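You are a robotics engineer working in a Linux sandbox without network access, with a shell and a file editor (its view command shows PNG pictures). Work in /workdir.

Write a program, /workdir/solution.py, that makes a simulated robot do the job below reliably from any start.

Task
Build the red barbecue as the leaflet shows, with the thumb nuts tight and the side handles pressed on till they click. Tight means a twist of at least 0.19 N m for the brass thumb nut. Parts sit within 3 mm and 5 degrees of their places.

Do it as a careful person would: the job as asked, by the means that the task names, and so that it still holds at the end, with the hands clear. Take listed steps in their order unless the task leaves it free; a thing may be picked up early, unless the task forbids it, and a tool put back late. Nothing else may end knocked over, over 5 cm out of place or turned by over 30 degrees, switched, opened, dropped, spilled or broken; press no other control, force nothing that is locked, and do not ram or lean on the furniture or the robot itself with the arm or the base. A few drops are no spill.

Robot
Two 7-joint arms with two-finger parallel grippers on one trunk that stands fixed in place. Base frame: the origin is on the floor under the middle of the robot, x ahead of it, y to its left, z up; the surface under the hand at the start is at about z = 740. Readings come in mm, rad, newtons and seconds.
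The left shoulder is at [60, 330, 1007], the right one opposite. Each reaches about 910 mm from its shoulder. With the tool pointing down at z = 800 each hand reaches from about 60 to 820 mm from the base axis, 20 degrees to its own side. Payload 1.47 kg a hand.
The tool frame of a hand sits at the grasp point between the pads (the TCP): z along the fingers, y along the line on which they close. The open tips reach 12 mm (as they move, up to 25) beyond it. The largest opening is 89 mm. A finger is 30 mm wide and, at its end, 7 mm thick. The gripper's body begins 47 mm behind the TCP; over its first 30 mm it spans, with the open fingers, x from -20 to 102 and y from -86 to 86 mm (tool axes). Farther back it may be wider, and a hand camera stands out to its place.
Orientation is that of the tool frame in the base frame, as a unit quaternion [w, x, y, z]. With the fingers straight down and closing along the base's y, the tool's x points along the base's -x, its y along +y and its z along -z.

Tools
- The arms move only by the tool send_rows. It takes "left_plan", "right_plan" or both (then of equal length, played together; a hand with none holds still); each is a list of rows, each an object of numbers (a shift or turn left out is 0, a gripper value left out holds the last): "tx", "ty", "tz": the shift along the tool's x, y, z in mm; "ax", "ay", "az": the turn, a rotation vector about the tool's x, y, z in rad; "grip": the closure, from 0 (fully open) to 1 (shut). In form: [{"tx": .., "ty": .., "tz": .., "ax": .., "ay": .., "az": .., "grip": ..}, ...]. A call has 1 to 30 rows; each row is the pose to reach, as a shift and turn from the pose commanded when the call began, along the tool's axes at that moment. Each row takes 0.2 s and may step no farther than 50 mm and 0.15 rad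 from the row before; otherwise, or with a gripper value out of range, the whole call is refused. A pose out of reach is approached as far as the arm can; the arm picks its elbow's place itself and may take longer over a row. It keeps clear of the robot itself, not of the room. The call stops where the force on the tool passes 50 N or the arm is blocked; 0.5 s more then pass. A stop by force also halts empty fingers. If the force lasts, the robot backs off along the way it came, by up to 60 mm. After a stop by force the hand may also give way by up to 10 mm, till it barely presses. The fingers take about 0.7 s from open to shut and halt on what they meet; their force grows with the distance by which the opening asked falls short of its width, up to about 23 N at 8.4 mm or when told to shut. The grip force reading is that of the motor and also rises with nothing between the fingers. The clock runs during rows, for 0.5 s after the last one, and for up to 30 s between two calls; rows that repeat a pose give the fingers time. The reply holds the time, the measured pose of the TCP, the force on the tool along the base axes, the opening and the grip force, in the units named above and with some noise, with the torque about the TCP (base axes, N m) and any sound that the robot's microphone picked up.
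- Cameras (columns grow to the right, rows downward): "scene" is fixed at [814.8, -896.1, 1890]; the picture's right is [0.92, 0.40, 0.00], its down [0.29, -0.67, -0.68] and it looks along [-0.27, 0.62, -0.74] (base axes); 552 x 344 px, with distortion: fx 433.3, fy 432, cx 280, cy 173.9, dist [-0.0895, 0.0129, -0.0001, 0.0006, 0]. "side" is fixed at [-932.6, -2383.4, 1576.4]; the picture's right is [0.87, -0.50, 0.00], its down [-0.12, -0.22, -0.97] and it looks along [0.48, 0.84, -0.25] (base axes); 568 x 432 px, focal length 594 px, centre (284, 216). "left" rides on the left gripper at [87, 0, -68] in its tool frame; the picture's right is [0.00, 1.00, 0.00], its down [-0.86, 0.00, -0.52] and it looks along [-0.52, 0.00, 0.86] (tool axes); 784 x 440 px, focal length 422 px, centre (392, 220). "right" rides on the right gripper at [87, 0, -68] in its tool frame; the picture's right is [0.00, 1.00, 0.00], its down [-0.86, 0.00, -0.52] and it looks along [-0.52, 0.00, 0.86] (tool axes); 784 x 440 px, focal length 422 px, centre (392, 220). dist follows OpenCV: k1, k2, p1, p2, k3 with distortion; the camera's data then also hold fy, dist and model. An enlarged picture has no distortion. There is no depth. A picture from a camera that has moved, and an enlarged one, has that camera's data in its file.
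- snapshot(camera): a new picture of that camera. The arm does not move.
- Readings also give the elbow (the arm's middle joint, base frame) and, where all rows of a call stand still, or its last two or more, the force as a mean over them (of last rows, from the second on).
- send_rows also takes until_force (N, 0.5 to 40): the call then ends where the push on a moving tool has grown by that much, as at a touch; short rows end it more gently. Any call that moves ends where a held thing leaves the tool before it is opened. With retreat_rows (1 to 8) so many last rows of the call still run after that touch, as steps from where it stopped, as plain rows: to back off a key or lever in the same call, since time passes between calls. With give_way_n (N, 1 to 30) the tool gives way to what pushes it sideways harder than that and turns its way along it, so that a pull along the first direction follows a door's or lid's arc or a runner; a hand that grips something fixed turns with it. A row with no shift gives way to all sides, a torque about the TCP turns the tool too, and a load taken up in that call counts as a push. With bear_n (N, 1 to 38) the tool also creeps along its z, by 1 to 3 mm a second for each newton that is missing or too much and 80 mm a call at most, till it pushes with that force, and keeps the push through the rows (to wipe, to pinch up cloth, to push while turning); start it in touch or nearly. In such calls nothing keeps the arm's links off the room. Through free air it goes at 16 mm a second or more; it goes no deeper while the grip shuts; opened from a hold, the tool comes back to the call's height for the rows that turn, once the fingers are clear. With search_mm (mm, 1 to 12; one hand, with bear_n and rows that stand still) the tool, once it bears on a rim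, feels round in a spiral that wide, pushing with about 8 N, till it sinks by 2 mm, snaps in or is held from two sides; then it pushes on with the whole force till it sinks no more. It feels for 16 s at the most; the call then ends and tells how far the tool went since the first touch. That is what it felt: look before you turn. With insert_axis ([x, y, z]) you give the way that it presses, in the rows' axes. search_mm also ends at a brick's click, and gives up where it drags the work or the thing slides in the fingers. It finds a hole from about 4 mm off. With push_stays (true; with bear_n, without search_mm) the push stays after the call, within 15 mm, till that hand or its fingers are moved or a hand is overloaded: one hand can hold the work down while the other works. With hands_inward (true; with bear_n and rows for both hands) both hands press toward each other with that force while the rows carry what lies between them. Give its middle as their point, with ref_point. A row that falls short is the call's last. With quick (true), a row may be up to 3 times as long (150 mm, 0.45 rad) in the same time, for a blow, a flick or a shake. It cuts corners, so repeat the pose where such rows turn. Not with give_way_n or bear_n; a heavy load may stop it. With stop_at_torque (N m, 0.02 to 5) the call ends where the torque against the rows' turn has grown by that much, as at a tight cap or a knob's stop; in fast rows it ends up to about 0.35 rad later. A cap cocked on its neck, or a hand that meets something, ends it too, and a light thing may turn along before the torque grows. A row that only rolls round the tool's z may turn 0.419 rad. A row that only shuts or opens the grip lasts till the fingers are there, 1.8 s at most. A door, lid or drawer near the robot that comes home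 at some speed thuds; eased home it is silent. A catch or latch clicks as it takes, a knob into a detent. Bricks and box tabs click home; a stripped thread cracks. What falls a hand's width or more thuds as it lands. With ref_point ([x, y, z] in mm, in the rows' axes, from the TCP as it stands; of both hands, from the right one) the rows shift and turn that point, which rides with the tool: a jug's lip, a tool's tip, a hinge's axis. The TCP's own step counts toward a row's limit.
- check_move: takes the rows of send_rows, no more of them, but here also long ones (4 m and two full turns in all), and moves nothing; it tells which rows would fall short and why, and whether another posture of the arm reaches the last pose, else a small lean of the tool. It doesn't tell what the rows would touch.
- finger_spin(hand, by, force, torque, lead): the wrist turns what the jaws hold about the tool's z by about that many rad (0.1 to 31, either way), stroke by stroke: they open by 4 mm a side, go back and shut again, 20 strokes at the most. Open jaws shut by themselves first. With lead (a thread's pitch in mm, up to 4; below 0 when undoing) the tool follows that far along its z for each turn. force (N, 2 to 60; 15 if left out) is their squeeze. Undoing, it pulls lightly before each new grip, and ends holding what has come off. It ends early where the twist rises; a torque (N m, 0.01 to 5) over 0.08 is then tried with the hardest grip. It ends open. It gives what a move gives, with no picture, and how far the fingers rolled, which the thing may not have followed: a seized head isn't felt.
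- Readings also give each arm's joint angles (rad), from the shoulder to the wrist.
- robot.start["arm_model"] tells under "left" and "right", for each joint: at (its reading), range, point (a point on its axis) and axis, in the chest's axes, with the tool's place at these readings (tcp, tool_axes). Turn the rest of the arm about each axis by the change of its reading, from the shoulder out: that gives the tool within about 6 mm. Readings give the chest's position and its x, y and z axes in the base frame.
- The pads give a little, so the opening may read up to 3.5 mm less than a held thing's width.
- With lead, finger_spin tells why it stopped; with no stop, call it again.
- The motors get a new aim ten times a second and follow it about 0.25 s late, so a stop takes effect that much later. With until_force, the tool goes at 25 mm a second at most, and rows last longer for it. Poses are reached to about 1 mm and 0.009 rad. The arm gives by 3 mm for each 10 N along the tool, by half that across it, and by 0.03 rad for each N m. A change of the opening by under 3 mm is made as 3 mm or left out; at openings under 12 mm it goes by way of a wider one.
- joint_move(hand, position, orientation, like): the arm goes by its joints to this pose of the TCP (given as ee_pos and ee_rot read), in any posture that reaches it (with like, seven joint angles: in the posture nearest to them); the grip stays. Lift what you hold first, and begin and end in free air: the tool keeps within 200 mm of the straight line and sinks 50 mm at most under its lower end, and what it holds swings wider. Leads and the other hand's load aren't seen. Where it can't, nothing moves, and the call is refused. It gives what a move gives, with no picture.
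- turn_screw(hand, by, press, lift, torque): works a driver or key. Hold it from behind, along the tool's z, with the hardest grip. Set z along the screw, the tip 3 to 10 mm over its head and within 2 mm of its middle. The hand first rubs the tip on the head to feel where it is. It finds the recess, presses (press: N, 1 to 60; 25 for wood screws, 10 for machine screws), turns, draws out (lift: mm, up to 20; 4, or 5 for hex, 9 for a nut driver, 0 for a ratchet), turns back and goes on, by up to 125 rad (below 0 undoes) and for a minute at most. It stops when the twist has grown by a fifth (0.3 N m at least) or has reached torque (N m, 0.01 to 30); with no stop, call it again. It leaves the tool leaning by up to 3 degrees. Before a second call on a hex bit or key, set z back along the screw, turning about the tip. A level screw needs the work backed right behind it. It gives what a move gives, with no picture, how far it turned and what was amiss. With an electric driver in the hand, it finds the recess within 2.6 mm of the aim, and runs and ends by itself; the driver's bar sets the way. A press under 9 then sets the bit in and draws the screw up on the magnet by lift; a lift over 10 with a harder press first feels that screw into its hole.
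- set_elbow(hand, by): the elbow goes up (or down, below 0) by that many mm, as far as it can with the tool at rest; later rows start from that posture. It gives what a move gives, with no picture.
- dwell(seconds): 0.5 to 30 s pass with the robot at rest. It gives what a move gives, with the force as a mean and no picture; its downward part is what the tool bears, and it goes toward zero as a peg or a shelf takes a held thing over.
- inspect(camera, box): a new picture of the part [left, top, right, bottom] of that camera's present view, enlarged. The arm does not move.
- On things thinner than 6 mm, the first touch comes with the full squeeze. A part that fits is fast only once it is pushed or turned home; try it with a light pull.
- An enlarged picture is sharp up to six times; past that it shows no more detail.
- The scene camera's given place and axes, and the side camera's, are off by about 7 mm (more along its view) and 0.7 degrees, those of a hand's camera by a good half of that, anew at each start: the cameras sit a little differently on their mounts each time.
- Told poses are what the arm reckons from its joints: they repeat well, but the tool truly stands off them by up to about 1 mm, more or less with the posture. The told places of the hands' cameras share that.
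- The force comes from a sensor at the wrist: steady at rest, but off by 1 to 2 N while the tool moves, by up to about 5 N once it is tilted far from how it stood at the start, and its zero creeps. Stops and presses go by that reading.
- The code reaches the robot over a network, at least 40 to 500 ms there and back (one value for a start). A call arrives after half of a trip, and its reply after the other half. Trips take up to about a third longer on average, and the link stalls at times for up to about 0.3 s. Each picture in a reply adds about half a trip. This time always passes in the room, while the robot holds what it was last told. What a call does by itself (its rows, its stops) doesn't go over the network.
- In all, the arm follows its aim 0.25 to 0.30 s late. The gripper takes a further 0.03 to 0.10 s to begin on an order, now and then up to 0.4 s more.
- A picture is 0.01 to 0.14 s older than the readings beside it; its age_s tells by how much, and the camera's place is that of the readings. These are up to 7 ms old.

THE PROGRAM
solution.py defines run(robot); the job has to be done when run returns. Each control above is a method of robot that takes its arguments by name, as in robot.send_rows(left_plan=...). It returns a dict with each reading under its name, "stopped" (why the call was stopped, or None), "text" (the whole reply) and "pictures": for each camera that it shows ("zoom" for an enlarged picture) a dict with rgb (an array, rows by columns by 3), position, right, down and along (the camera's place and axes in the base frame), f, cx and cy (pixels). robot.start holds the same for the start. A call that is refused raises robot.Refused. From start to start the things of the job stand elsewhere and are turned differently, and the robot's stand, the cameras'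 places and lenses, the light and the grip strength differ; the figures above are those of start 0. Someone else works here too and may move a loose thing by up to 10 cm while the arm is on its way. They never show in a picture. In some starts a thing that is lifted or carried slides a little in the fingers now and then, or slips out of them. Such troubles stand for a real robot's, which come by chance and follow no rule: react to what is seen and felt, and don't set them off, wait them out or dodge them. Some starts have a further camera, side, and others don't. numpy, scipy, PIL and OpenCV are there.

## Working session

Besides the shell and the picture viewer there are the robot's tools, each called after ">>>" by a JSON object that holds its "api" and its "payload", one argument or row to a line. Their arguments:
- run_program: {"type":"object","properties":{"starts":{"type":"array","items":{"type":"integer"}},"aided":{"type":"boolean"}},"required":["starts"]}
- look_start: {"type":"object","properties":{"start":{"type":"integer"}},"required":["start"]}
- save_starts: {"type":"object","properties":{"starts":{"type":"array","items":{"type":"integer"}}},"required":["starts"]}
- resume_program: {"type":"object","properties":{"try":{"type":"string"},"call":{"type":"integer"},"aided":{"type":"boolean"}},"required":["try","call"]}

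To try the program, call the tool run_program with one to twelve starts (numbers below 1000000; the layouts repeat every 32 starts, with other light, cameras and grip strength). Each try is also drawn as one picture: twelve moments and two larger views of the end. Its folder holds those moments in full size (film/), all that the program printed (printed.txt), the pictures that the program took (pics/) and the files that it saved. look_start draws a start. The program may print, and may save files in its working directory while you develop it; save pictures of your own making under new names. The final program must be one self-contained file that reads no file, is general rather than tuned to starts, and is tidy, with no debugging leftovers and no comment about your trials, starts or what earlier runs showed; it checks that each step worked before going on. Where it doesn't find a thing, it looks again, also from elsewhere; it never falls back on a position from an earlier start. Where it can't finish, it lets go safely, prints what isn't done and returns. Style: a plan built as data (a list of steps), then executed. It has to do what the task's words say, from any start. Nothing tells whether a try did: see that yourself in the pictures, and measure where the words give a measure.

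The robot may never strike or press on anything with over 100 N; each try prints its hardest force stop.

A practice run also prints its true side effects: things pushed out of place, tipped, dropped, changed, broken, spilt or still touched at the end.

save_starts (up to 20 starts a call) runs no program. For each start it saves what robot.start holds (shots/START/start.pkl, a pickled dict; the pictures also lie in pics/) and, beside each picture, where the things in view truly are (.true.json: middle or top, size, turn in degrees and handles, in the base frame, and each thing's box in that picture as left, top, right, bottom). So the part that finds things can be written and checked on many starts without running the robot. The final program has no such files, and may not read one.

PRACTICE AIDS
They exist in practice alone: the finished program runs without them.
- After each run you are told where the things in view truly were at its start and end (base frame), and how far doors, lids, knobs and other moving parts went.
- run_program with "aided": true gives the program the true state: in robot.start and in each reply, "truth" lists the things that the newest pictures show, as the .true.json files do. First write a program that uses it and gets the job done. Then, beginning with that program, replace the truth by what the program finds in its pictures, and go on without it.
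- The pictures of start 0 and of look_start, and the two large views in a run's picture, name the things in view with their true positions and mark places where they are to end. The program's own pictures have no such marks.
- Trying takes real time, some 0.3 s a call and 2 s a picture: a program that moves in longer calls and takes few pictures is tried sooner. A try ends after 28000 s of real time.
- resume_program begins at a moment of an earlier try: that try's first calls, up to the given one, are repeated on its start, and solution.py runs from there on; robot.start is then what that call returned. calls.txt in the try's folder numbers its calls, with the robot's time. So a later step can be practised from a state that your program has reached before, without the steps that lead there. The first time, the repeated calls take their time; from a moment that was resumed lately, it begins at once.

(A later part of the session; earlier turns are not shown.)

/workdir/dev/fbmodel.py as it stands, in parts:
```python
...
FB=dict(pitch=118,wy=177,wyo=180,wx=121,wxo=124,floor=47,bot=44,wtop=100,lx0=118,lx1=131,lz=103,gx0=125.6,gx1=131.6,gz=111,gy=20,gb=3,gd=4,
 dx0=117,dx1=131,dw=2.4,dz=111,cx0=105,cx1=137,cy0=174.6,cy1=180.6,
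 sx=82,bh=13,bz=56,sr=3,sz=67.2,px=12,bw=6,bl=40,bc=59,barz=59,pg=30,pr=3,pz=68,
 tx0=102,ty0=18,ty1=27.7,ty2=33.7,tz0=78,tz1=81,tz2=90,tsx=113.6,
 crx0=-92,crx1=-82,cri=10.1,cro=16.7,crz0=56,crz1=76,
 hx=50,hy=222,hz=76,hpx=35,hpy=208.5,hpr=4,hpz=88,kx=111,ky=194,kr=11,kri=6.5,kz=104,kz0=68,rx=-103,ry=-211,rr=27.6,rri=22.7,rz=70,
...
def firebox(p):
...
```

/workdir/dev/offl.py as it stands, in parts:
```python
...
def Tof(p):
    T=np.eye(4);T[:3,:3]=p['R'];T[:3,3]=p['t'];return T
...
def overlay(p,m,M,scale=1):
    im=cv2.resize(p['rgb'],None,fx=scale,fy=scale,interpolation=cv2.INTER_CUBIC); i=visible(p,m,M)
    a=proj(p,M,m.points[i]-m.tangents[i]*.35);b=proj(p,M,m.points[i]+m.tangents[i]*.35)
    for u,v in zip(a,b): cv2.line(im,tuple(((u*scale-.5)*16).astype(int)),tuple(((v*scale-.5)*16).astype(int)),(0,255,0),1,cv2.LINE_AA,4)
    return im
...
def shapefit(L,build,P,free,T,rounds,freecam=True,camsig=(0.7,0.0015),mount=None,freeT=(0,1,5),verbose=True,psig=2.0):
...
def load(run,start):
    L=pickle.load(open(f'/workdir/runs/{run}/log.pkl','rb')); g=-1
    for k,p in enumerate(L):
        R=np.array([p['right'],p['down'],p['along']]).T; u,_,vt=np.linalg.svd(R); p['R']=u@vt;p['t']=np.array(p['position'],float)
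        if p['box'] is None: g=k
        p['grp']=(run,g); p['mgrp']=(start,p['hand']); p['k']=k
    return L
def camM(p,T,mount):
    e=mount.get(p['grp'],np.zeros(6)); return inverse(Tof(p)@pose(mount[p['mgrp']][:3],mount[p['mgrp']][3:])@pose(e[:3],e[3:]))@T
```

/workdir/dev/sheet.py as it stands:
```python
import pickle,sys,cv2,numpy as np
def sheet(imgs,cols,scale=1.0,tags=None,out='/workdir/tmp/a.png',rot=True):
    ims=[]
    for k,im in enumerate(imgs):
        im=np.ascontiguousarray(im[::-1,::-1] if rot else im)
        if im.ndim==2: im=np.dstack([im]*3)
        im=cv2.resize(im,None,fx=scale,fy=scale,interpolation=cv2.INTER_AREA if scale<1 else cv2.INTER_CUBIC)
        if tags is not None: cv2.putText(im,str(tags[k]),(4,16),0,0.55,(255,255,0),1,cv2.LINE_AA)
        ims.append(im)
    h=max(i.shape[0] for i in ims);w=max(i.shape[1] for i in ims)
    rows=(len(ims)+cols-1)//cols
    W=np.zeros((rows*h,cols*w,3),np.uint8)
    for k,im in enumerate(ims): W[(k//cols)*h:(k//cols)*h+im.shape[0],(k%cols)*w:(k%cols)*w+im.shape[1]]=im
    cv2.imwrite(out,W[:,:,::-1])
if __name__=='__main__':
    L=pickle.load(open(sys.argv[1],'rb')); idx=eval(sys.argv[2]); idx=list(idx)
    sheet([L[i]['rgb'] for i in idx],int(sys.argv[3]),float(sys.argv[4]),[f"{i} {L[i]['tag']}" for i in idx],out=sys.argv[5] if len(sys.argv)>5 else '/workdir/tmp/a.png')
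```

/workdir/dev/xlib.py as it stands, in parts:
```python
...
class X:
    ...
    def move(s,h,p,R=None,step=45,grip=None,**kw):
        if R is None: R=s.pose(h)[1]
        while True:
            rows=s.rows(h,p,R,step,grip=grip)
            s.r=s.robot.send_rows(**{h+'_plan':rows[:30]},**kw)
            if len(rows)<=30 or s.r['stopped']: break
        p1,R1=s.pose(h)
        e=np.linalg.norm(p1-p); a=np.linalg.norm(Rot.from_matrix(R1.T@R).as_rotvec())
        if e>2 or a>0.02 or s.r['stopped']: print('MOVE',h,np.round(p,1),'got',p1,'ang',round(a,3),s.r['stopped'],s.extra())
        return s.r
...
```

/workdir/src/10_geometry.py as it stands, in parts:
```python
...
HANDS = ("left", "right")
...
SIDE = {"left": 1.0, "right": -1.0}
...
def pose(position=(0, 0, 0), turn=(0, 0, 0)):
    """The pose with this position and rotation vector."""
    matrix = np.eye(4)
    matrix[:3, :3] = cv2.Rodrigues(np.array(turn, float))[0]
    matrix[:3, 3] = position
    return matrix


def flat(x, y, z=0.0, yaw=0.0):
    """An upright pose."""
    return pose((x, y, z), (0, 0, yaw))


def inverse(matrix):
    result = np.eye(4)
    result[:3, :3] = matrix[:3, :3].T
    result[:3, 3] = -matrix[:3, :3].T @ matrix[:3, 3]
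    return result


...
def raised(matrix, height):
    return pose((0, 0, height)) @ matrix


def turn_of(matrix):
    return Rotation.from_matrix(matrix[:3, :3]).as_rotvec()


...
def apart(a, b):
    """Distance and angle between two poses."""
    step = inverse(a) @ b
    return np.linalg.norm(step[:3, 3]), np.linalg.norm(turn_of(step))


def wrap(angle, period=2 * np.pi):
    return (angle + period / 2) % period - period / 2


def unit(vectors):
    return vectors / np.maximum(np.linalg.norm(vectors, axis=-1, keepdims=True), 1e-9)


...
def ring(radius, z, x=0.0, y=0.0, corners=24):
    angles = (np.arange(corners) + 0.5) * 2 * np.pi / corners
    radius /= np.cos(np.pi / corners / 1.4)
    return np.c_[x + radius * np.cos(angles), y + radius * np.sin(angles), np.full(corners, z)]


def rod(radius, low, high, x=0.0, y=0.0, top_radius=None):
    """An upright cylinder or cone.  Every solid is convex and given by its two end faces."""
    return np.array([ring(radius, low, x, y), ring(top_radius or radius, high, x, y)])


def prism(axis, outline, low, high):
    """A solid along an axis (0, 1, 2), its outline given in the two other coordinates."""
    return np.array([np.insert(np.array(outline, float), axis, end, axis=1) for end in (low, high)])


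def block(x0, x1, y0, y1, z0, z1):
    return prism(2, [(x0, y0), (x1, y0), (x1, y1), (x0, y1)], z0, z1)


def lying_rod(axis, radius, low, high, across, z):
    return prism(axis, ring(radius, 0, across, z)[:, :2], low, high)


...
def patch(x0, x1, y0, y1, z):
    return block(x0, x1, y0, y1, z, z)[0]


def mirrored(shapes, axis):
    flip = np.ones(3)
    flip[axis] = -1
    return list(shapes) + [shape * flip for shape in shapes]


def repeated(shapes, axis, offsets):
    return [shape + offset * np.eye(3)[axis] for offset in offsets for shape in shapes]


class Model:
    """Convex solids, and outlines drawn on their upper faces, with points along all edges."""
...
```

View /workdir/tmp/a.png

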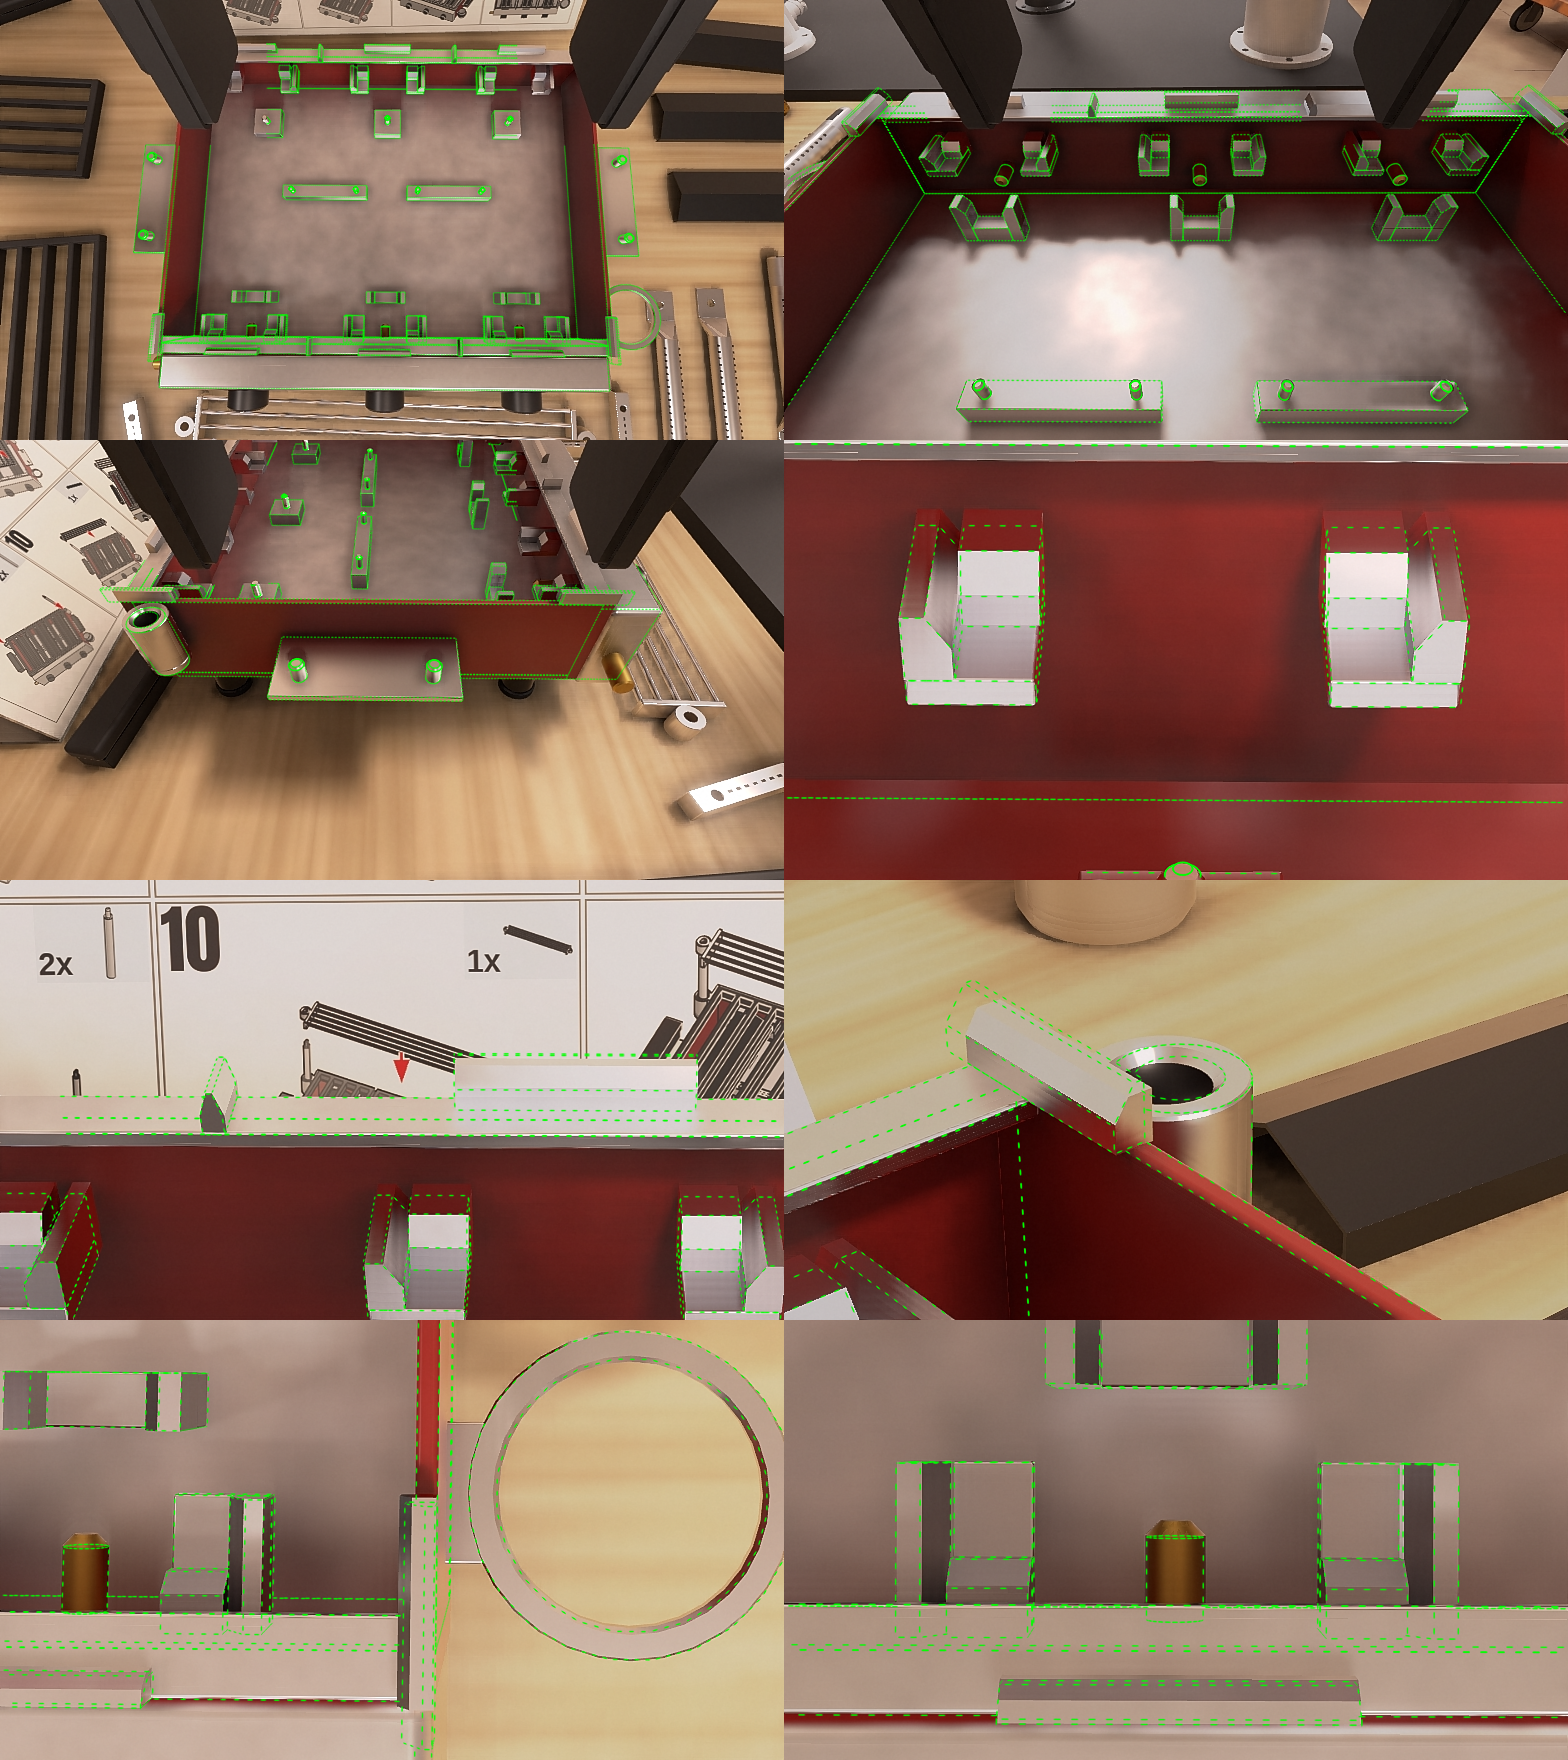

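```bash
cd /workdir; cat >> dev/fbmodel.py <<'E'
def G(p): return type('P',(),p)
BU=dict(t=2,tw=14,tl=15,nx=-33,r=9,az=9.5,sx=-157.5,sr=9.5,ex=-187,hr=3.7,p0=-182,p1=-164,pw=3,pz=19.3)
def burner(p):
    g=G(p)
    neck=np.array([prism(0,[(-g.tw,0),(g.tw,0),(g.tw,g.t),(-g.tw,g.t)],-g.tl,0)[0],prism(0,[(-g.r,3),(g.r,3),(g.r*.7,g.az+g.r*.7),(-g.r*.7,g.az+g.r*.7)],g.nx,0)[0]])
    return Model([block(-g.tl,g.tl,-g.tw,g.tw,0,g.t),lying_rod(0,g.r,g.sx,g.nx,0,g.az),lying_rod(0,g.sr,g.ex,g.sx,0,g.az),neck],[ring(g.hr,g.t),patch(g.p0,g.p1,-g.pw,g.pw,g.pz)],1.0)
CH=dict(l=45,w=6.5,h=14,hx=30,hr=3.4,ml=1.5,mw=1,mp=6)
def channel(p):
    g=G(p)
    return Model([block(-g.l,g.l,-g.w,g.w,0,g.h)],repeated([ring(g.hr,g.h)],0,(-g.hx,g.hx))+repeated([patch(-g.ml,g.ml,-g.mw,g.mw,g.h+.2)],0,(np.arange(8)-3.5)*g.mp),1.0)
RA=dict(e=192.5,er=9,ei=4.3,h=16,x0=179,x1=183.5,w=28,wr=2,wp=13,wz=14)
def rack(p):
    g=G(p)
    return Model(mirrored([rod(g.er,0,g.h,g.e),block(g.x0,g.x1,-g.w,g.w,0,g.h)],0)+[lying_rod(0,g.wr,-g.x0,g.x0,k*g.wp,g.wz) for k in range(-2,3)],mirrored([ring(g.ei,g.h,g.e)],0),1.5)
GR=dict(l=125,w=56,h=13,e=119,b=3,p=26.5)
def grate(p):
    g=G(p)
    return Model(mirrored([block(g.e,g.l,-g.w,g.w,0,g.h)],0)+repeated([block(-g.e,g.e,-g.b,g.b,0,g.h)],1,np.arange(-2,3)*g.p),[],2)
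TE=dict(l=113,w=27,s=7,h=20)
def tent(p):
    g=G(p)
    return Model([prism(0,[(-g.w,0),(g.w,0),(g.w,g.s),(0,g.h),(-g.w,g.s)],-g.l,g.l)],[],2)
CU=dict(r=22,h=42,f=25.5,z0=20,z1=23,ri=21)
def cup(p):
    g=G(p); return Model([rod(g.r,0,g.z0),rod(g.f,g.z0,g.z1),rod(g.r,g.z1,g.h)],[ring(g.ri,g.h)],1)
PO=dict(r=6,s=108,pr=3.6,h=124,tr=1.5,th=3)
def post(p):
    g=G(p); return Model([rod(g.r,12,g.s),rod(g.pr,g.s,g.h-g.th),rod(g.pr,g.h-g.th,g.h,0,0,g.tr)],[],1)
NU=dict(r=12,h=10,ri=3)
def nut(p):
    g=G(p); return Model([rod(g.r,0,g.h)],[ring(g.ri,g.h)],1)
HA=dict(l=50,w=11,h=22)
def handle(p):
    g=G(p); return Model([block(-g.l,g.l,-g.w,g.w,0,g.h)],[],1)
E
cat > tmp/f2.py <<'E'
import sys;sys.path.insert(0,'/workdir/dev')
from offl import *
np.set_printoptions(suppress=True,linewidth=200)
A=load('004_start0',0);B=load('005_start0',0)
P,T,mount=pickle.load(open('tmp/fit1.pkl','rb'))
P.update(wx=127,wxo=130,wtop=104,cx1=131,cy0=174.5,sr=3,pr=3,kr=10.5,kri=6.3,ky=192.5,hpr=4,gx0=126,gx1=131.5,gb=3,gd=4.5,dw=2.2,lx1=131,wy=177,wyo=180,fy=177,bh=13,bw=6,bl=40,hx=50)
P,T=shapefit(A+B[:29],firebox,P,[k for k in FB if k not in('bot','fz0','sr','pr','hpr')],T,[0.8,0.5,0.3,0.3],mount=mount)
pickle.dump((P,T,mount),open('tmp/fit2.pkl','wb'))
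r=np.radians
left=A+[p for p in B if p['hand']=='left']
for name,b,p0,T0,free in [('rack',rack,RA,flat(293,214,740,r(-92)),list(RA)),('grate',grate,GR,flat(358,558,740,r(4)),list(GR)),('channel',channel,CH,flat(278,450,740,r(16)),['l','w','hx','hr','ml','mw','mp'])]:
    m2=dict(mount)
    Q,T1=shapefit(B[38:49],b,p0,[],T0,[2,1],mount=m2,freecam=False,freeT=(0,1,2,5))
    Q,T1=shapefit(B[38:49],b,p0,free,T1,[.7,.5,.3,.3],mount=m2,freecam=False,freeT=(0,1,2,5))
E
time python3 tmp/f2.py
```

```text
pitch=118.88, wy=178.40(±0.2), wyo=181.64(±0.2), wx=127.98, wxo=131.54, floor=48.03, wtop=107.31, lx0=118.78, lx1=131.49, lz=107.30, gx0=126.97, gx1=131.34, gz=115.43, gy=20.18, gb=2.76, gd=4.31, dx0=118.77, dx1=131.69, dw=1.84, dz=114.55, cx0=100.68, cx1=131.54, cy0=176.38(±0.2), cy1=181.69(±0.2), sx=83.34, bh=12.78, bz=58.33, sz=68.97, px=12.07, bw=5.77, bl=40.00, bc=59.52, barz=61.48, pg=30.32, pz=70.89, tx0=102.81, ty0=18.23, ty1=28.36, ty2=34.35, tz0=79.73, tz1=83.25, tz2=92.47, tsx=114.99, crx0=-92.55, crx1=-82.70, cri=10.33, cro=17.14, crz0=58.24, crz1=74.34, hx=49.87, hy=223.31(±0.2), hz=81.27, hpx=35.26, hpy=210.57(±0.2), hpz=92.52, kx=112.81, ky=193.25(±0.2), kr=11.23, kri=4.42, kz=106.92, kz0=73.60(±0.2), rx=-102.75, ry=-213.63(±0.2), rr=27.99, rri=23.54, rz=73.54, fx=-159.83, fy=179.80(±0.2), fz=100.29, nz=67.67, nx=-111.00, nr=3.81
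T [509.28 212.54 740.  ] [ 0.    0.   -0.42] {(0, 'left'): array([ 2.7 ,  0.56,  1.16, -2.56,  2.53, -0.03])} view rms [0.49 0.85 0.84 0.84 0.89 0.54]

T [293.56 213.1  741.99] [ -0.    -0.   -92.11] {(0, 'left'): array([ 2.7 ,  0.56,  1.16, -2.56,  2.53, -0.03])} view rms [0.41 0.32 0.63 0.45 0.52 1.15]
e=192.62(±1.2), er=9.49, ei=4.20, h=15.69(±0.2), x0=179.01(±1.2), x1=183.37(±1.2), w=27.65, wr=0.45, wp=12.97, wz=13.35(±0.2)
T [293.82 212.65 743.61] [ -0.  -0. -92.] {(0, 'left'): array([ 2.7 ,  0.56,  1.16, -2.56,  2.53, -0.03])} view rms [0.47 0.27 0.42 0.62 0.96 1.44]

T [358.57 558.04 743.11] [0.   0.   4.08] {(0, 'left'): array([ 2.7 ,  0.56,  1.16, -2.56,  2.53, -0.03])} view rms [0.34 0.73 1.1  1.19 2.12 0.62]
l=126.11(±0.3), w=56.20(±0.2), h=11.50, e=118.41(±0.3), b=2.99, p=26.65
T [358.96 558.57 743.66] [0.   0.   4.09] {(0, 'left'): array([ 2.7 ,  0.56,  1.16, -2.56,  2.53, -0.03])} view rms [0.63 0.63 1.1  0.96 0.76 0.4 ]

T [279.16 450.   743.45] [ 0.    0.   15.71] {(0, 'left'): array([ 2.7 ,  0.56,  1.16, -2.56,  2.53, -0.03])} view rms [0.19 0.31 0.09 0.44 0.51 0.42]
l=45.31, w=6.48, hx=30.29, hr=3.15, ml=1.51, mw=0.76, mp=6.07
T [279.12 450.24 742.54] [ 0.    0.   15.69] {(0, 'left'): array([ 2.7 ,  0.56,  1.16, -2.56,  2.53, -0.03])} view rms [0.34 0.22 0.11 0.19 0.41 0.25]
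real	0m24.226s
user	0m31.770s
sys	0m0.519s
```

```bash
cd /workdir; cat > tmp/f3.py <<'E'
import sys;sys.path.insert(0,'/workdir/dev')
from offl import *
np.set_printoptions(suppress=True,linewidth=200)
A=load('004_start0',0);B=load('005_start0',0)
P,T,mount=pickle.load(open('tmp/fit2.pkl','rb'))
s=118/P['pitch']
for k in P:
    if k in('sr','pr','hpr'): continue
    if k in('floor','bot','wtop','lz','gz','dz','bz','sz','barz','pz','tz0','tz1','tz2','crz0','crz1','hz','hpz','kz','kz0','rz','fz','fz0','nz'): P[k]=70+(P[k]-70)*s-1.5
    else: P[k]*=s
mount={(0,'left'):np.array([2.7,0.2,4.5,-2.56e-3,2.53e-3,0])}
P.update(pitch=118,pg=30,hpx=35,bc=59,tx0=102,wy=177,kri=6.3)
P,T=shapefit(A+B[:29],firebox,P,[],T,[1,.5],mount=mount,freeT=(0,1,2,5))
P,T=shapefit(A+B[:29],firebox,P,[k for k in FB if k not in('bot','fz0','sr','pr','hpr','pitch','pg','hpx','bc','tx0','wy','bz','kri')],T,[0.4,0.3,0.25],mount=mount,freeT=(0,1,2,5))
pickle.dump((P,T,mount),open('tmp/fit3.pkl','wb'))
r=np.radians
for name,b,p0,T0,free in [('rack',rack,RA,flat(293,214,740,r(-92)),list(RA)),('grate',grate,GR,flat(358,558,740,r(4)),list(GR)),('channel',channel,CH,flat(278,450,740,r(16)),['l','w','hx','hr','ml','mw','mp'])]:
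    m2=dict(mount)
    Q,T1=shapefit(B[38:49]+A,b,p0,[],T0,[2,1,.5,.3],mount=m2,freecam=False,freeT=(0,1,2,5),camsig=(.4,.0008))
m=firebox(P)
sheet([overlay(p,m,camM(p,T,mount)) for p in (B[1],B[4],B[12],B[13],B[16],A[21])],3,.8)
E
time python3 tmp/f3.py
```

```text
T [508.69 212.56 738.35] [ 0.    0.   -0.41] {(0, 'left'): array([ 2.82, -1.1 ,  5.75, -2.53,  2.52, -0.14])} view rms [0.24 0.29 0.18 0.85 0.89 0.55]
wyo=180.23, wx=127.13, wxo=130.53, floor=46.73, wtop=105.60, lx0=117.90, lx1=130.47, lz=105.44, gx0=126.21, gx1=130.25, gz=113.90, gy=20.09, gb=3.03, gd=4.50, dx0=117.86, dx1=130.67, dw=1.87, dz=112.74, cx0=99.91, cx1=130.54, cy0=175.19, cy1=180.20, sx=82.75, bh=12.68, sz=67.51, px=12.00, bw=5.72, bl=39.67, barz=60.13, pz=69.42, ty0=18.09, ty1=28.02, ty2=34.09, tz0=78.23, tz1=81.74, tz2=90.89, tsx=114.01, crx0=-91.83, crx1=-82.04, cri=10.14, cro=17.01, crz0=56.93, crz1=72.92, hx=49.48, hy=221.58, hz=79.75, hpy=208.95, hpz=90.91, kx=111.94, ky=191.82, kr=11.11, kz=105.83, kz0=72.14(±0.2), rx=-101.94, ry=-211.95, rr=27.78, rri=23.38, rz=72.03, fx=-158.56, fy=178.76, fz=98.65, nz=66.25, nx=-110.10, nr=3.79
T [508.72 212.57 738.26] [ 0.    0.   -0.39] {(0, 'left'): array([ 2.79, -1.17,  5.85, -2.81,  2.67, -0.35])} view rms [0.24 0.31 0.17 0.79 0.82 0.52]

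T [293.08 213.59 738.78] [ -0.    -0.   -91.99] {(0, 'left'): array([ 2.79, -1.17,  5.85, -2.81,  2.67, -0.35])} view rms [0.35 0.35 0.27 0.42 0.75 0.58]

T [357.29 559.69 738.42] [0.   0.   4.16] {(0, 'left'): array([ 2.79, -1.17,  5.85, -2.81,  2.67, -0.35])} view rms [0.38 0.36 0.28 0.42 0.58 0.32]

T [278.05 450.69 739.52] [ 0.    0.   15.74] {(0, 'left'): array([ 2.79, -1.17,  5.85, -2.81,  2.67, -0.35])} view rms [0.12 0.12 0.12 0.17 0.21 0.09]
real	0m29.806s
user	0m40.822s
sys	0m0.702s
```

View /workdir/tmp/a.png

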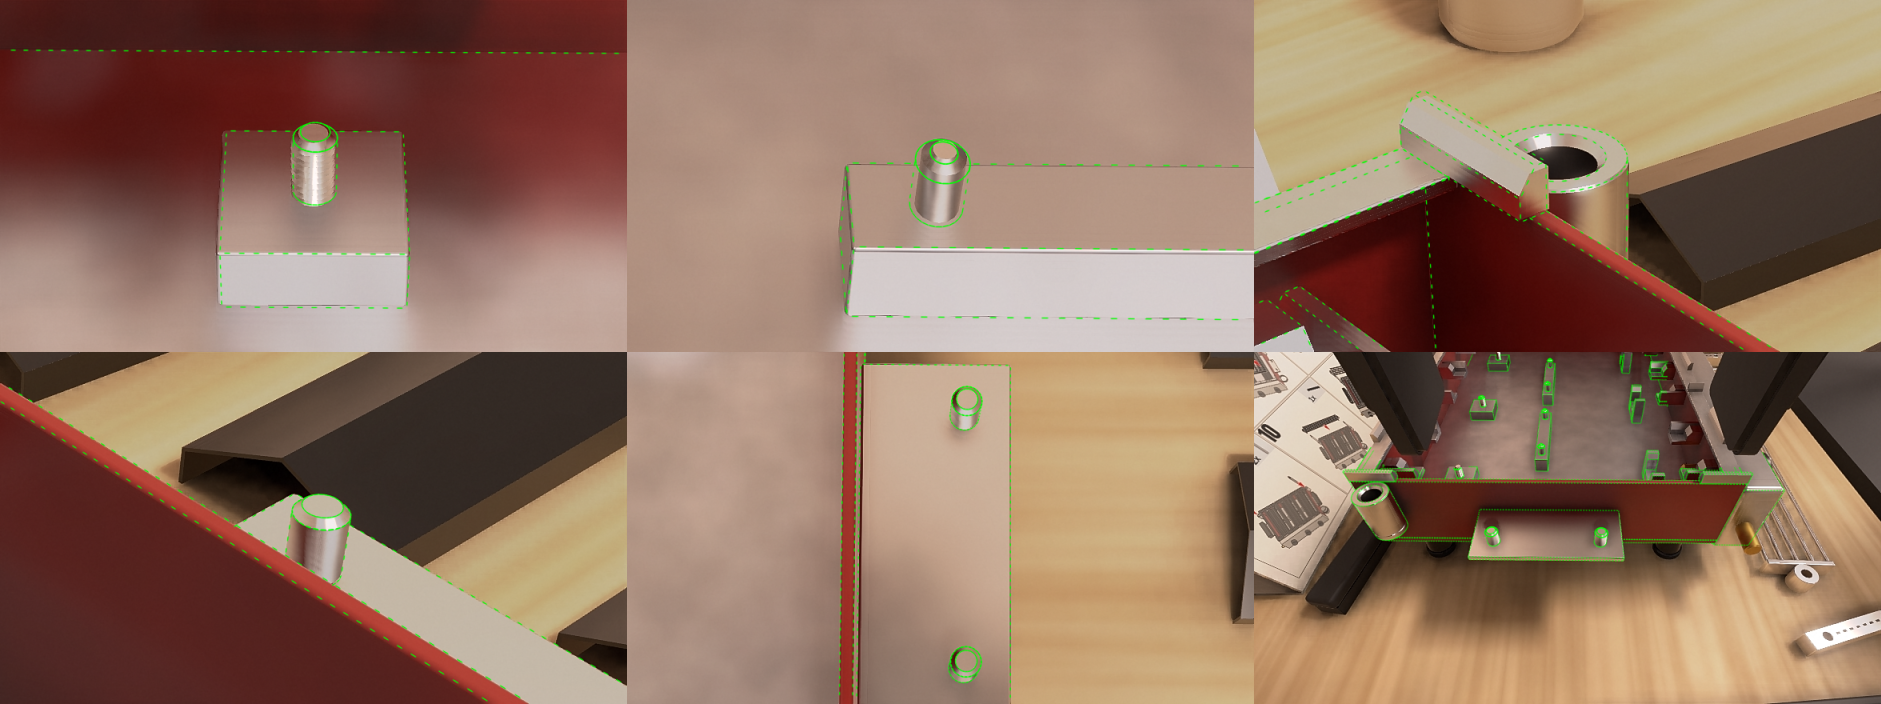

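```bash
cd /workdir
python3 - <<'E'
import sys;sys.path.insert(0,'/workdir/dev')
from offl import *
np.set_printoptions(suppress=True,linewidth=200,precision=3)
for h in HANDS:
    o=[]
    for p in load('004_start0',0)+load('005_start0',0):
        if p['hand']!=h or p['box']: continue
        r=p['reading'];q=r[h+'_ee_rot'];T=np.eye(4);T[:3,:3]=Rotation.from_quat([*q[1:],q[0]]).as_matrix();T[:3,3]=r[h+'_ee_pos']
        M=inverse(T)@Tof(p); o.append(np.r_[M[:3,3],M[:3,0],M[:3,2]])
    o=np.array(o); print(h,o.mean(0),o.std(0),np.degrees(np.arctan2(-o[:,6].mean(),o[:,8].mean())))
p=load('005_start0',0)
for a in p[:4]: print(a['box'],a['f'],a['cx'],a['cy'],a['rgb'].shape,a['position'])
E
```

```text
left [ 86.756  -0.06  -68.374   0.001   1.     -0.     -0.518   0.001   0.856] [0.32  0.339 0.225 0.001 0.    0.001 0.001 0.001 0.001] 31.176387000650827
right [ 86.953  -0.141 -68.638  -0.      1.     -0.001  -0.518   0.001   0.856] [0.519 0.569 0.249 0.001 0.    0.001 0.001 0.001 0.   ] 31.17613999424642
None 421.9 392.0 220.0 (440, 784, 3) [383.8 211.8 983.7]
[321, 171, 453, 246] 2475.3 421.3 287.5 (440, 784, 3) [383.5 212.  983.6]
[314, 216, 461, 299] 2236.8 415.9 21.2 (440, 784, 3) [383.7 212.3 983.6]
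[334, 251, 532, 363] 1657.6 230.9 -121.8 (440, 784, 3) [383.8 212.  983.5]
```

```bash
cd /workdir; cat > src/30_kinematics.py <<'E'


# ---------------------------------------------------------------------------------------------
# Arm kinematics
# ---------------------------------------------------------------------------------------------

SHOULDER = {hand: np.array([60.0, 330.0 * SIDE[hand], 1007.0]) for hand in HANDS}
UPPER_ARM = np.array([52.5, 0.0, 293.0])
FOREARM = np.array([-77.5, 0.0, 342.5])
WRIST_TO_TCP = np.array([-76.0, 0.0, 246.8])
JOINT_LOW = np.array([-3.054, -2.024, -3.054, -0.052, -3.054, -1.658, -3.054])
JOINT_HIGH = np.array([3.054, 2.059, 3.054, 3.159, 3.054, 3.106, 3.054])
HALF_TURN = pose(turn=(0, 0, np.pi))
CAMERA_TILT = 0.5441
CAMERA_IN_TOOL = pose((86.8, 0, -68.4), (0, -CAMERA_TILT, 0)) @ pose(turn=(0, 0, np.pi / 2))


def pointing_down(position, heading, lean=0.0, roll=0.0):
    """A tool pose with the camera towards the heading; leaning lifts the camera."""
    return flat(*position, heading) @ pose(turn=(np.pi + roll, 0, 0)) @ pose(turn=(0, lean, 0))


def looking_at(target, distance, heading, slant=0.0):
    """A tool pose whose camera sees the target from the side of the heading, slant off the vertical."""
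    tool = pointing_down((0, 0, 0), heading, CAMERA_TILT - slant)
    camera = tool @ CAMERA_IN_TOOL
    return pose(np.asarray(target) - distance * camera[:3, 2] - camera[:3, 3]) @ tool


def forward_kinematics(hand, joints):
    frame = pose(SHOULDER[hand])
    links = (None, None, UPPER_ARM, FOREARM, None, None, WRIST_TO_TCP * (0, 0, 1))
    for index, (angle, link) in enumerate(zip(joints, links)):
        frame = frame @ pose(turn=(0, angle, 0) if index % 2 else (0, 0, -SIDE[hand] * angle))
        frame = frame @ pose(WRIST_TO_TCP * (1, 0, 0) if index == 5 else (0, 0, 0) if link is None else link)
    return frame @ HALF_TURN


def best_posture(hand, tool, near=None):
    """The most comfortable joint angles for a tool pose and their strain, or (None, inf).

    The wrist roll is swept over its range; the other joints follow from it in closed form.
    """
    roll = np.tile(np.linspace(-2.85, 2.85, 96), 2)
    branch = np.repeat([1.0, -1.0], 96)
    flange = (tool @ HALF_TURN)[:3, :3] @ Rotation.from_euler("z", -roll).as_matrix()
    wrist = tool[:3, 3] - flange @ WRIST_TO_TCP - SHOULDER[hand]
    upper, fore, span = np.linalg.norm(UPPER_ARM), np.linalg.norm(FOREARM), np.linalg.norm(wrist, axis=1)
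    bend = np.arccos(np.clip((span ** 2 - upper ** 2 - fore ** 2) / (2 * upper * fore), -1, 1))
    elbow = bend + np.arctan2(UPPER_ARM[0], UPPER_ARM[2]) - np.arctan2(FOREARM[0], FOREARM[2])
    unbend = Rotation.from_euler("y", -elbow).as_matrix()
    local = unbend @ UPPER_ARM + FOREARM
    hinge = flange[:, :, 1]
    towards = wrist - hinge * (wrist * hinge).sum(1, keepdims=True)
    share = local[:, 2] / np.maximum(np.linalg.norm(towards, axis=1), 1e-6)
    z = unit(towards) * share[:, None]
    z += np.cross(hinge, unit(towards)) * (branch * np.sqrt(np.clip(1 - share ** 2, 0, 1)))[:, None]
    x = unit((wrist - local[:, 2:] * z) / local[:, :1])
    forearm = np.stack([x, np.cross(z, x), z], axis=2)
    arm = forearm @ unbend
    hand_turn = forearm.transpose(0, 2, 1) @ flange
    first = np.arctan2(arm[:, 1, 2], arm[:, 0, 2])
    second = np.arccos(np.clip(arm[:, 2, 2], -1, 1))
    third = np.arctan2(arm[:, 2, 1], -arm[:, 2, 0])
    flip = np.abs(third) > np.pi / 2
    joints = np.c_[wrap(first + np.pi * flip), np.where(flip, -second, second), wrap(third + np.pi * flip), elbow,
                   np.arctan2(-hand_turn[:, 0, 1], hand_turn[:, 1, 1]),
                   np.arctan2(-hand_turn[:, 2, 0], hand_turn[:, 2, 2]), roll]
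    joints[:, ::2] *= -SIDE[hand]
    slack = np.minimum(joints - JOINT_LOW, JOINT_HIGH - joints).min(1)
    elbow_height = (arm @ UPPER_ARM)[:, 2]
    strain = (0.15 * joints[:, 4] ** 2 + 0.03 * joints[:, 2] ** 2 + 0.01 * roll ** 2
              + 2 * np.clip(0.6 - slack, 0, None) ** 2 + 3 * np.clip(0.6 - bend, 0, None) ** 2
              + np.clip(60 - elbow_height, 0, None) / 300 + np.clip(200 - span, 0, None) / 200)
    if near is not None:
        strain += 0.02 * ((joints - near) ** 2).sum(1)
    strain[(np.abs(share) > 1) | (bend < 0.2) | (slack < 0.12) | (elbow_height < -90)
           | (np.abs(joints[:, 4]) > 2.0)] = np.inf
    best = np.argmin(strain)
    return (joints[best], strain[best]) if np.isfinite(strain[best]) else (None, np.inf)
E
python3 - <<'E'
import pickle,time
exec(open('src/10_geometry.py').read()+open('src/30_kinematics.py').read())
np.set_printoptions(suppress=True,linewidth=200,precision=2)
d=pickle.load(open('shots/3/start.pkl','rb'))
for h in HANDS:
    T=forward_kinematics(h,d[h+'_joint angles']);print(T[:3].ravel(),d[h+'_ee_pos']); C=T@CAMERA_IN_TOOL; print(C[:3].T.ravel(),d['pictures'][h]['right'],d['pictures'][h]['down'],d['pictures'][h]['position'])
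    t=time.time()
    for p,hd,ln in [((500,0,800),0,0),((500,0,800),np.pi,0),((780,330*SIDE[h],760),0,0),((900,330*SIDE[h],760),0,0.7),((200,330*SIDE[h],760),0,0),((200,330*SIDE[h],760),1.5,0),((500,-250*SIDE[h],800),0,0)]:
        T=pointing_down(p,hd,ln); q,s=best_posture(h,T)
        print(p,hd,ln,q,round(s,2),None if q is None else np.round(apart(T,forward_kinematics(h,q)),3))
    print((time.time()-t)/7)
print(looking_at((500,0,740),300,0,0.3)@CAMERA_IN_TOOL)
E
```

```text
[  -1.     -0.     -0.    380.23   -0.      1.      0.     95.25    0.      0.     -1.   1070.26] [380.2, 95.5, 1070.9]
[  -0.      1.      0.      0.86    0.      0.52    0.52    0.     -0.86  293.43   95.01 1138.66] [-0.  1.  0.] [0.86 0.   0.52] [ 293.6   95.2 1139.3]
(500, 0, 800) 0 0 [ 0.67  0.48 -0.03  1.9   0.02  0.76  0.63] 0.0 [0. 0.]
(500, 0, 800) 3.141592653589793 0 [ 0.51  0.49  0.15  1.9  -0.1   0.76 -2.43] 0.06 [0. 0.]
(780, 330.0, 760) 0 0 [-0.03  1.26  0.1   0.64 -0.1   1.24  0.03] 0.45 [0. 0.]
(900, 330.0, 760) 0 0.7 [-0.01  1.32  0.03  0.86 -0.05  0.27  0.03] 0.19 [0. 0.]
(200, 330.0, 760) 0 0 None inf None
(200, 330.0, 760) 1.5 0 None inf None
(500, -250.0, 800) 0 0 None inf None
0.0007033348083496094
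[  -1.      0.      0.    351.01    0.      1.     -0.   -174.42   -0.     -0.     -1.   1118.71] [350.7, -174.0, 1118.9]
[   0.      1.     -0.      0.86    0.      0.52    0.52   -0.     -0.86  264.18 -174.34 1187.07] [-0.  1.  0.] [ 0.86 -0.    0.52] [ 263.7 -173.6 1187.4]
(500, 0, 800) 0 0 [ 0.67  0.48 -0.03  1.9   0.02  0.76  0.63] 0.0 [0. 0.]
(500, 0, 800) 3.141592653589793 0 [ 0.51  0.49  0.15  1.9  -0.1   0.76 -2.43] 0.06 [0. 0.]
(780, -330.0, 760) 0 0 [ 0.03  1.26 -0.1   0.64  0.1   1.24 -0.03] 0.45 [0. 0.]
(900, -330.0, 760) 0 0.7 [ 0.01  1.32 -0.03  0.86  0.05  0.27 -0.03] 0.19 [0. 0.]
(200, -330.0, 760) 0 0 None inf None
(200, -330.0, 760) 1.5 0 None inf None
(500, 250.0, 800) 0 0 None inf None
0.0005187647683279854
[[   0.     -0.96   -0.3   588.66]
 [  -1.     -0.     -0.      0.  ]
 [   0.      0.3    -0.96 1026.6 ]
 [   0.      0.      0.      1.  ]]
```

```bash
cd /workdir; cat > src/40_arms.py <<'E'


# ---------------------------------------------------------------------------------------------
# Moving the arms
# ---------------------------------------------------------------------------------------------

ROW_KEYS = ("tx", "ty", "tz", "ax", "ay", "az")
MOST_ROWS = 30


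class Trouble(Exception):
    """Something did not go as planned."""


def between(a, b, share):
    """The pose part of the way along the straight line and the shortest turn from a to b."""
    result = a @ pose(turn=turn_of(inverse(a) @ b) * share)
    result[:3, 3] = a[:3, 3] + (b[:3, 3] - a[:3, 3]) * share
    return result


def subdivided(start, waypoints, step, turn):
    poses = []
    for end in waypoints:
        distance, angle = apart(start, end)
        count = int(max(distance / step, angle / turn)) + 1
        poses += [between(start, end, (index + 1) / count) for index in range(count)]
        start = end
    return poses


def rows_for(start, poses):
    steps = [inverse(start) @ goal for goal in poses]
    return [dict(zip(ROW_KEYS, map(float, np.r_[step[:3, 3], turn_of(step)]))) for step in steps]


def swing(hand, start, end, joints):
    """Waypoints on the line from start to end that turn the tool the way round that the wrist allows."""
    goal, _ = best_posture(hand, end, joints)
    if goal is None:
        return [end]
    passed = [forward_kinematics(hand, joints + (goal - joints) * share) for share in np.linspace(0, 1, 13)]
    headings = np.unwrap([np.arctan2(tool[1, 0] - tool[0, 1] * -1, tool[0, 0] - tool[1, 1]) for tool in passed])
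    twist = headings[-1] - headings[0]
    untwisted = end.copy()
    untwisted[:3, :3] = flat(0, 0, 0, -twist)[:3, :3] @ end[:3, :3]
    waypoints = []
    for share in np.linspace(0, 1, int(abs(twist) / 0.8) + 2)[1:]:
        waypoint = between(start, untwisted, share)
        waypoint[:3, :3] = flat(0, 0, 0, twist * share)[:3, :3] @ waypoint[:3, :3]
        waypoints.append(waypoint)
    return waypoints


class Arms:
    """The robot's controls, in terms of poses in the base frame."""

    def __init__(self, robot):
        self.robot = robot
        self.state = dict(robot.start)

    def call(self, control, **arguments):
        try:
            reply = getattr(self.robot, control)(**arguments)
        except self.robot.Refused as refusal:
            raise Trouble(f"{control} was refused: {refusal}") from refusal
        self.state.update(reply)
        return reply

    def tool(self, hand):
        w, x, y, z = self.state[f"{hand}_ee_rot"]
        return pose(self.state[f"{hand}_ee_pos"], Rotation.from_quat([x, y, z, w]).as_rotvec())

    def joints(self, hand):
        return np.array(self.state[f"{hand}_joint angles"])

    def force(self, hand):
        return np.array(self.state[f"{hand}_contact_force"])

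    def opening(self, hand):
        return self.state[f"{hand}_gripper_width"]

    def move(self, hand, *waypoints, step=45.0, turn=0.14, settle=1, **options):
        """Goes through the waypoints on straight lines; tells why it stopped, if it did."""
        poses = subdivided(self.tool(hand), waypoints, step, turn) + [waypoints[-1]] * settle
        while poses:
            start = self.tool(hand)
            count = MOST_ROWS
            for index, goal in enumerate(poses[:MOST_ROWS]):
                if apart(start, goal)[1] > 2.8:
                    count = index
                    break
            reply = self.call("send_rows", **{f"{hand}_plan": rows_for(start, poses[:count])}, **options)
            if reply["stopped"]:
                return reply["stopped"]
            if "out of reach" in reply["text"]:
                return "out of reach"
            poses = poses[count:]
        return None

    def repose(self, hand, tool):
        """Goes to a pose in free air by the joints, into the most comfortable posture."""
        joints, _ = best_posture(hand, tool)
        x, y, z, w = map(float, Rotation.from_matrix(tool[:3, :3]).as_quat())
        self.call("joint_move", hand=hand, position=tool[:3, 3].tolist(), orientation=[w, x, y, z],
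                  like=joints.tolist())
E
cat > dev/ylib.py <<'E'
import pickle,json
exec(''.join(open(f'/workdir/src/{n}.py').read() for n in('10_geometry','30_kinematics','40_arms')))
np.set_printoptions(suppress=True,linewidth=200,precision=2)
class Dev(Arms):
    def __init__(s,robot):
        super().__init__(robot); s.log=[]; s.f=open('dev.txt','w')
    def say(s,*a): print(*a,file=s.f,flush=True)
    def go(s,h,T):
        r=s.move(h,*swing(h,s.tool(h),T,s.joints(h)))
        s.say(h,T[:3,3],'err',np.round(apart(T,s.tool(h)),3),'q',s.joints(h),'best',best_posture(h,T)[0],r,s.state['time'])
        if r: s.say(s.state['text'].split('\n')[-4:])
    def snap(s,h,tag='',box=None):
        r=s.robot.snapshot(camera=h) if box is None else s.robot.inspect(camera=h,box=box)
        p=dict(r['pictures'][h if box is None else 'zoom']); p['tag']=tag;p['hand']=h;p['box']=box
        p['reading']={k:v for k,v in s.state.items() if k not in('pictures','text','truth','arm_model')}
        s.log.append(p); return p
    def save(s,name='log.pkl'): pickle.dump(s.log,open(name,'wb'))
E
cat > solution.py <<'E'
import sys,os,time
sys.path.insert(0,'/workdir/dev')
from ylib import *
def run(robot):
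    x=Dev(robot)
    s=int(os.getcwd().split('start')[-1])%32
    t=[t for t in json.load(open(f'/workdir/shots/{s}/pics/000_scene.true.json'))['things'] if 'firebox' in t['name']][0]
    F=flat(*t['centre'][:2],740,np.radians(t['yaw']+90))@flat(15,8.5)
    home={h:pointing_down((330,400*SIDE[h],1080),0) for h in HANDS}
    for h in HANDS:
        x.move(h,raised(x.tool(h),1100-x.tool(h)[2,3]))
        x.repose(h,home[h]); x.say(h,x.joints(h),x.state['time'],x.tool(h)[:3,3])
    V={'left':[((-200,-60),450,0,0),((-170,360),450,0,0),((200,400),470,0,-0.2),((170,120),450,0,-0.1),((0,0),400,np.pi/2,0.3),((0,40),400,-np.pi/2,0.45)],
       'right':[((-200,-440),450,0,0),((180,-500),470,0,-0.2),((140,-220),450,0,-0.1),((0,0),430,-np.pi/2,0.4),((0,-80),400,1.2,0.3)]}
    for h in HANDS:
        for p,d,hd,sl in V[h]:
            T=F@looking_at((*p,0),d,hd,sl)
            if best_posture(h,T)[0] is None: x.say('skip',h,p); continue
            x.go(h,T); x.snap(h,f'{p}')
        x.go(h,home[h])
    if s==0:
        x.go('right',pointing_down((450,-80,1000),0))
        x.go('left',looking_at((480,-80,1040),330,np.pi/2,1.4)); x.snap('left','side open')
        x.go('right',pointing_down((450,-80,1000),-np.pi/2))
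        for g in (0,0.4,0.7,0.85,1):
            x.call('send_rows',right_plan=[{'grip':g}]); x.say(g,x.opening('right'),x.state['time']); x.snap('left',f'g{g}',[260,110,524,330])
        x.go('right',pointing_down((450,-80,1000),0)); x.snap('left','side shut'); x.snap('right','shut')
    x.save()
E
```

```text
(no output)
```

>>> {"api": "run_program", "payload": {
  "starts": [32]
}}

```text
start 32: the program ran to its end; ended at 71 s after 44 calls; force stops 0; side effects: none; picture: runs/006_start32/film.png
truly, at the start (base frame, mm): red firebox middle [494.0, 204.0, 796.0], turned -90.0 degrees; short burner tube middle [327.0, -67.0, 749.0], turned -91.0 degrees; short heat tent middle [527.0, -207.0, 750.0], turned 0.0 degrees; narrow iron grate middle [358.0, 558.0, 746.0], turned -86.0 degrees; short burner tube middle [329.0, -120.0, 749.0], turned -92.0 degrees; short heat tent middle [618.0, -199.0, 750.0], turned 0.0 degrees; narrow iron grate middle [338.0, 717.0, 746.0], turned -86.0 degrees; short burner tube middle [361.0, -190.0, 749.0], turned 88.0 degrees; short heat tent middle [704.0, -196.0, 750.0], turned -6.0 degrees; narrow iron grate middle [610.0, 660.0, 746.0], turned -3.0 degrees; flame channel middle [278.0, 450.0, 747.0], turned 16.0 degrees; rack post middle [451.0, -258.0, 806.0], turned -91.0 degrees; flame channel middle [285.0, -16.0, 747.0], turned 0.0 degrees; rack post middle [450.0, -308.0, 806.0], turned -91.0 degrees; warming rack middle [293.0, 214.0, 748.0], turned -92.0 degrees; grease cup middle [849.0, -149.0, 761.0], turned -1.0 degrees
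truly, at the end (base frame, mm): red firebox middle [494.0, 204.0, 796.0], turned -90.0 degrees; short burner tube middle [327.0, -67.0, 749.0], turned -91.0 degrees; short heat tent middle [527.0, -207.0, 750.0], turned 0.0 degrees; narrow iron grate middle [358.0, 558.0, 746.0], turned -86.0 degrees; short burner tube middle [329.0, -120.0, 749.0], turned -92.0 degrees; short heat tent middle [618.0, -199.0, 750.0], turned 0.0 degrees; narrow iron grate middle [338.0, 717.0, 746.0], turned -86.0 degrees; short burner tube middle [361.0, -190.0, 749.0], turned 88.0 degrees; short heat tent middle [704.0, -196.0, 750.0], turned -6.0 degrees; narrow iron grate middle [610.0, 660.0, 746.0], turned -3.0 degrees; rack post middle [451.0, -258.0, 806.0], turned -91.0 degrees; flame channel middle [285.0, -16.0, 747.0], turned 0.0 degrees; rack post middle [450.0, -308.0, 806.0], turned -91.0 degrees; warming rack middle [293.0, 214.0, 748.0], turned -92.0 degrees; grease cup middle [849.0, -149.0, 761.0], turned -1.0 degrees; brass thumb nut middle [253.0, -342.0, 750.0], turned -158.0 degrees
```

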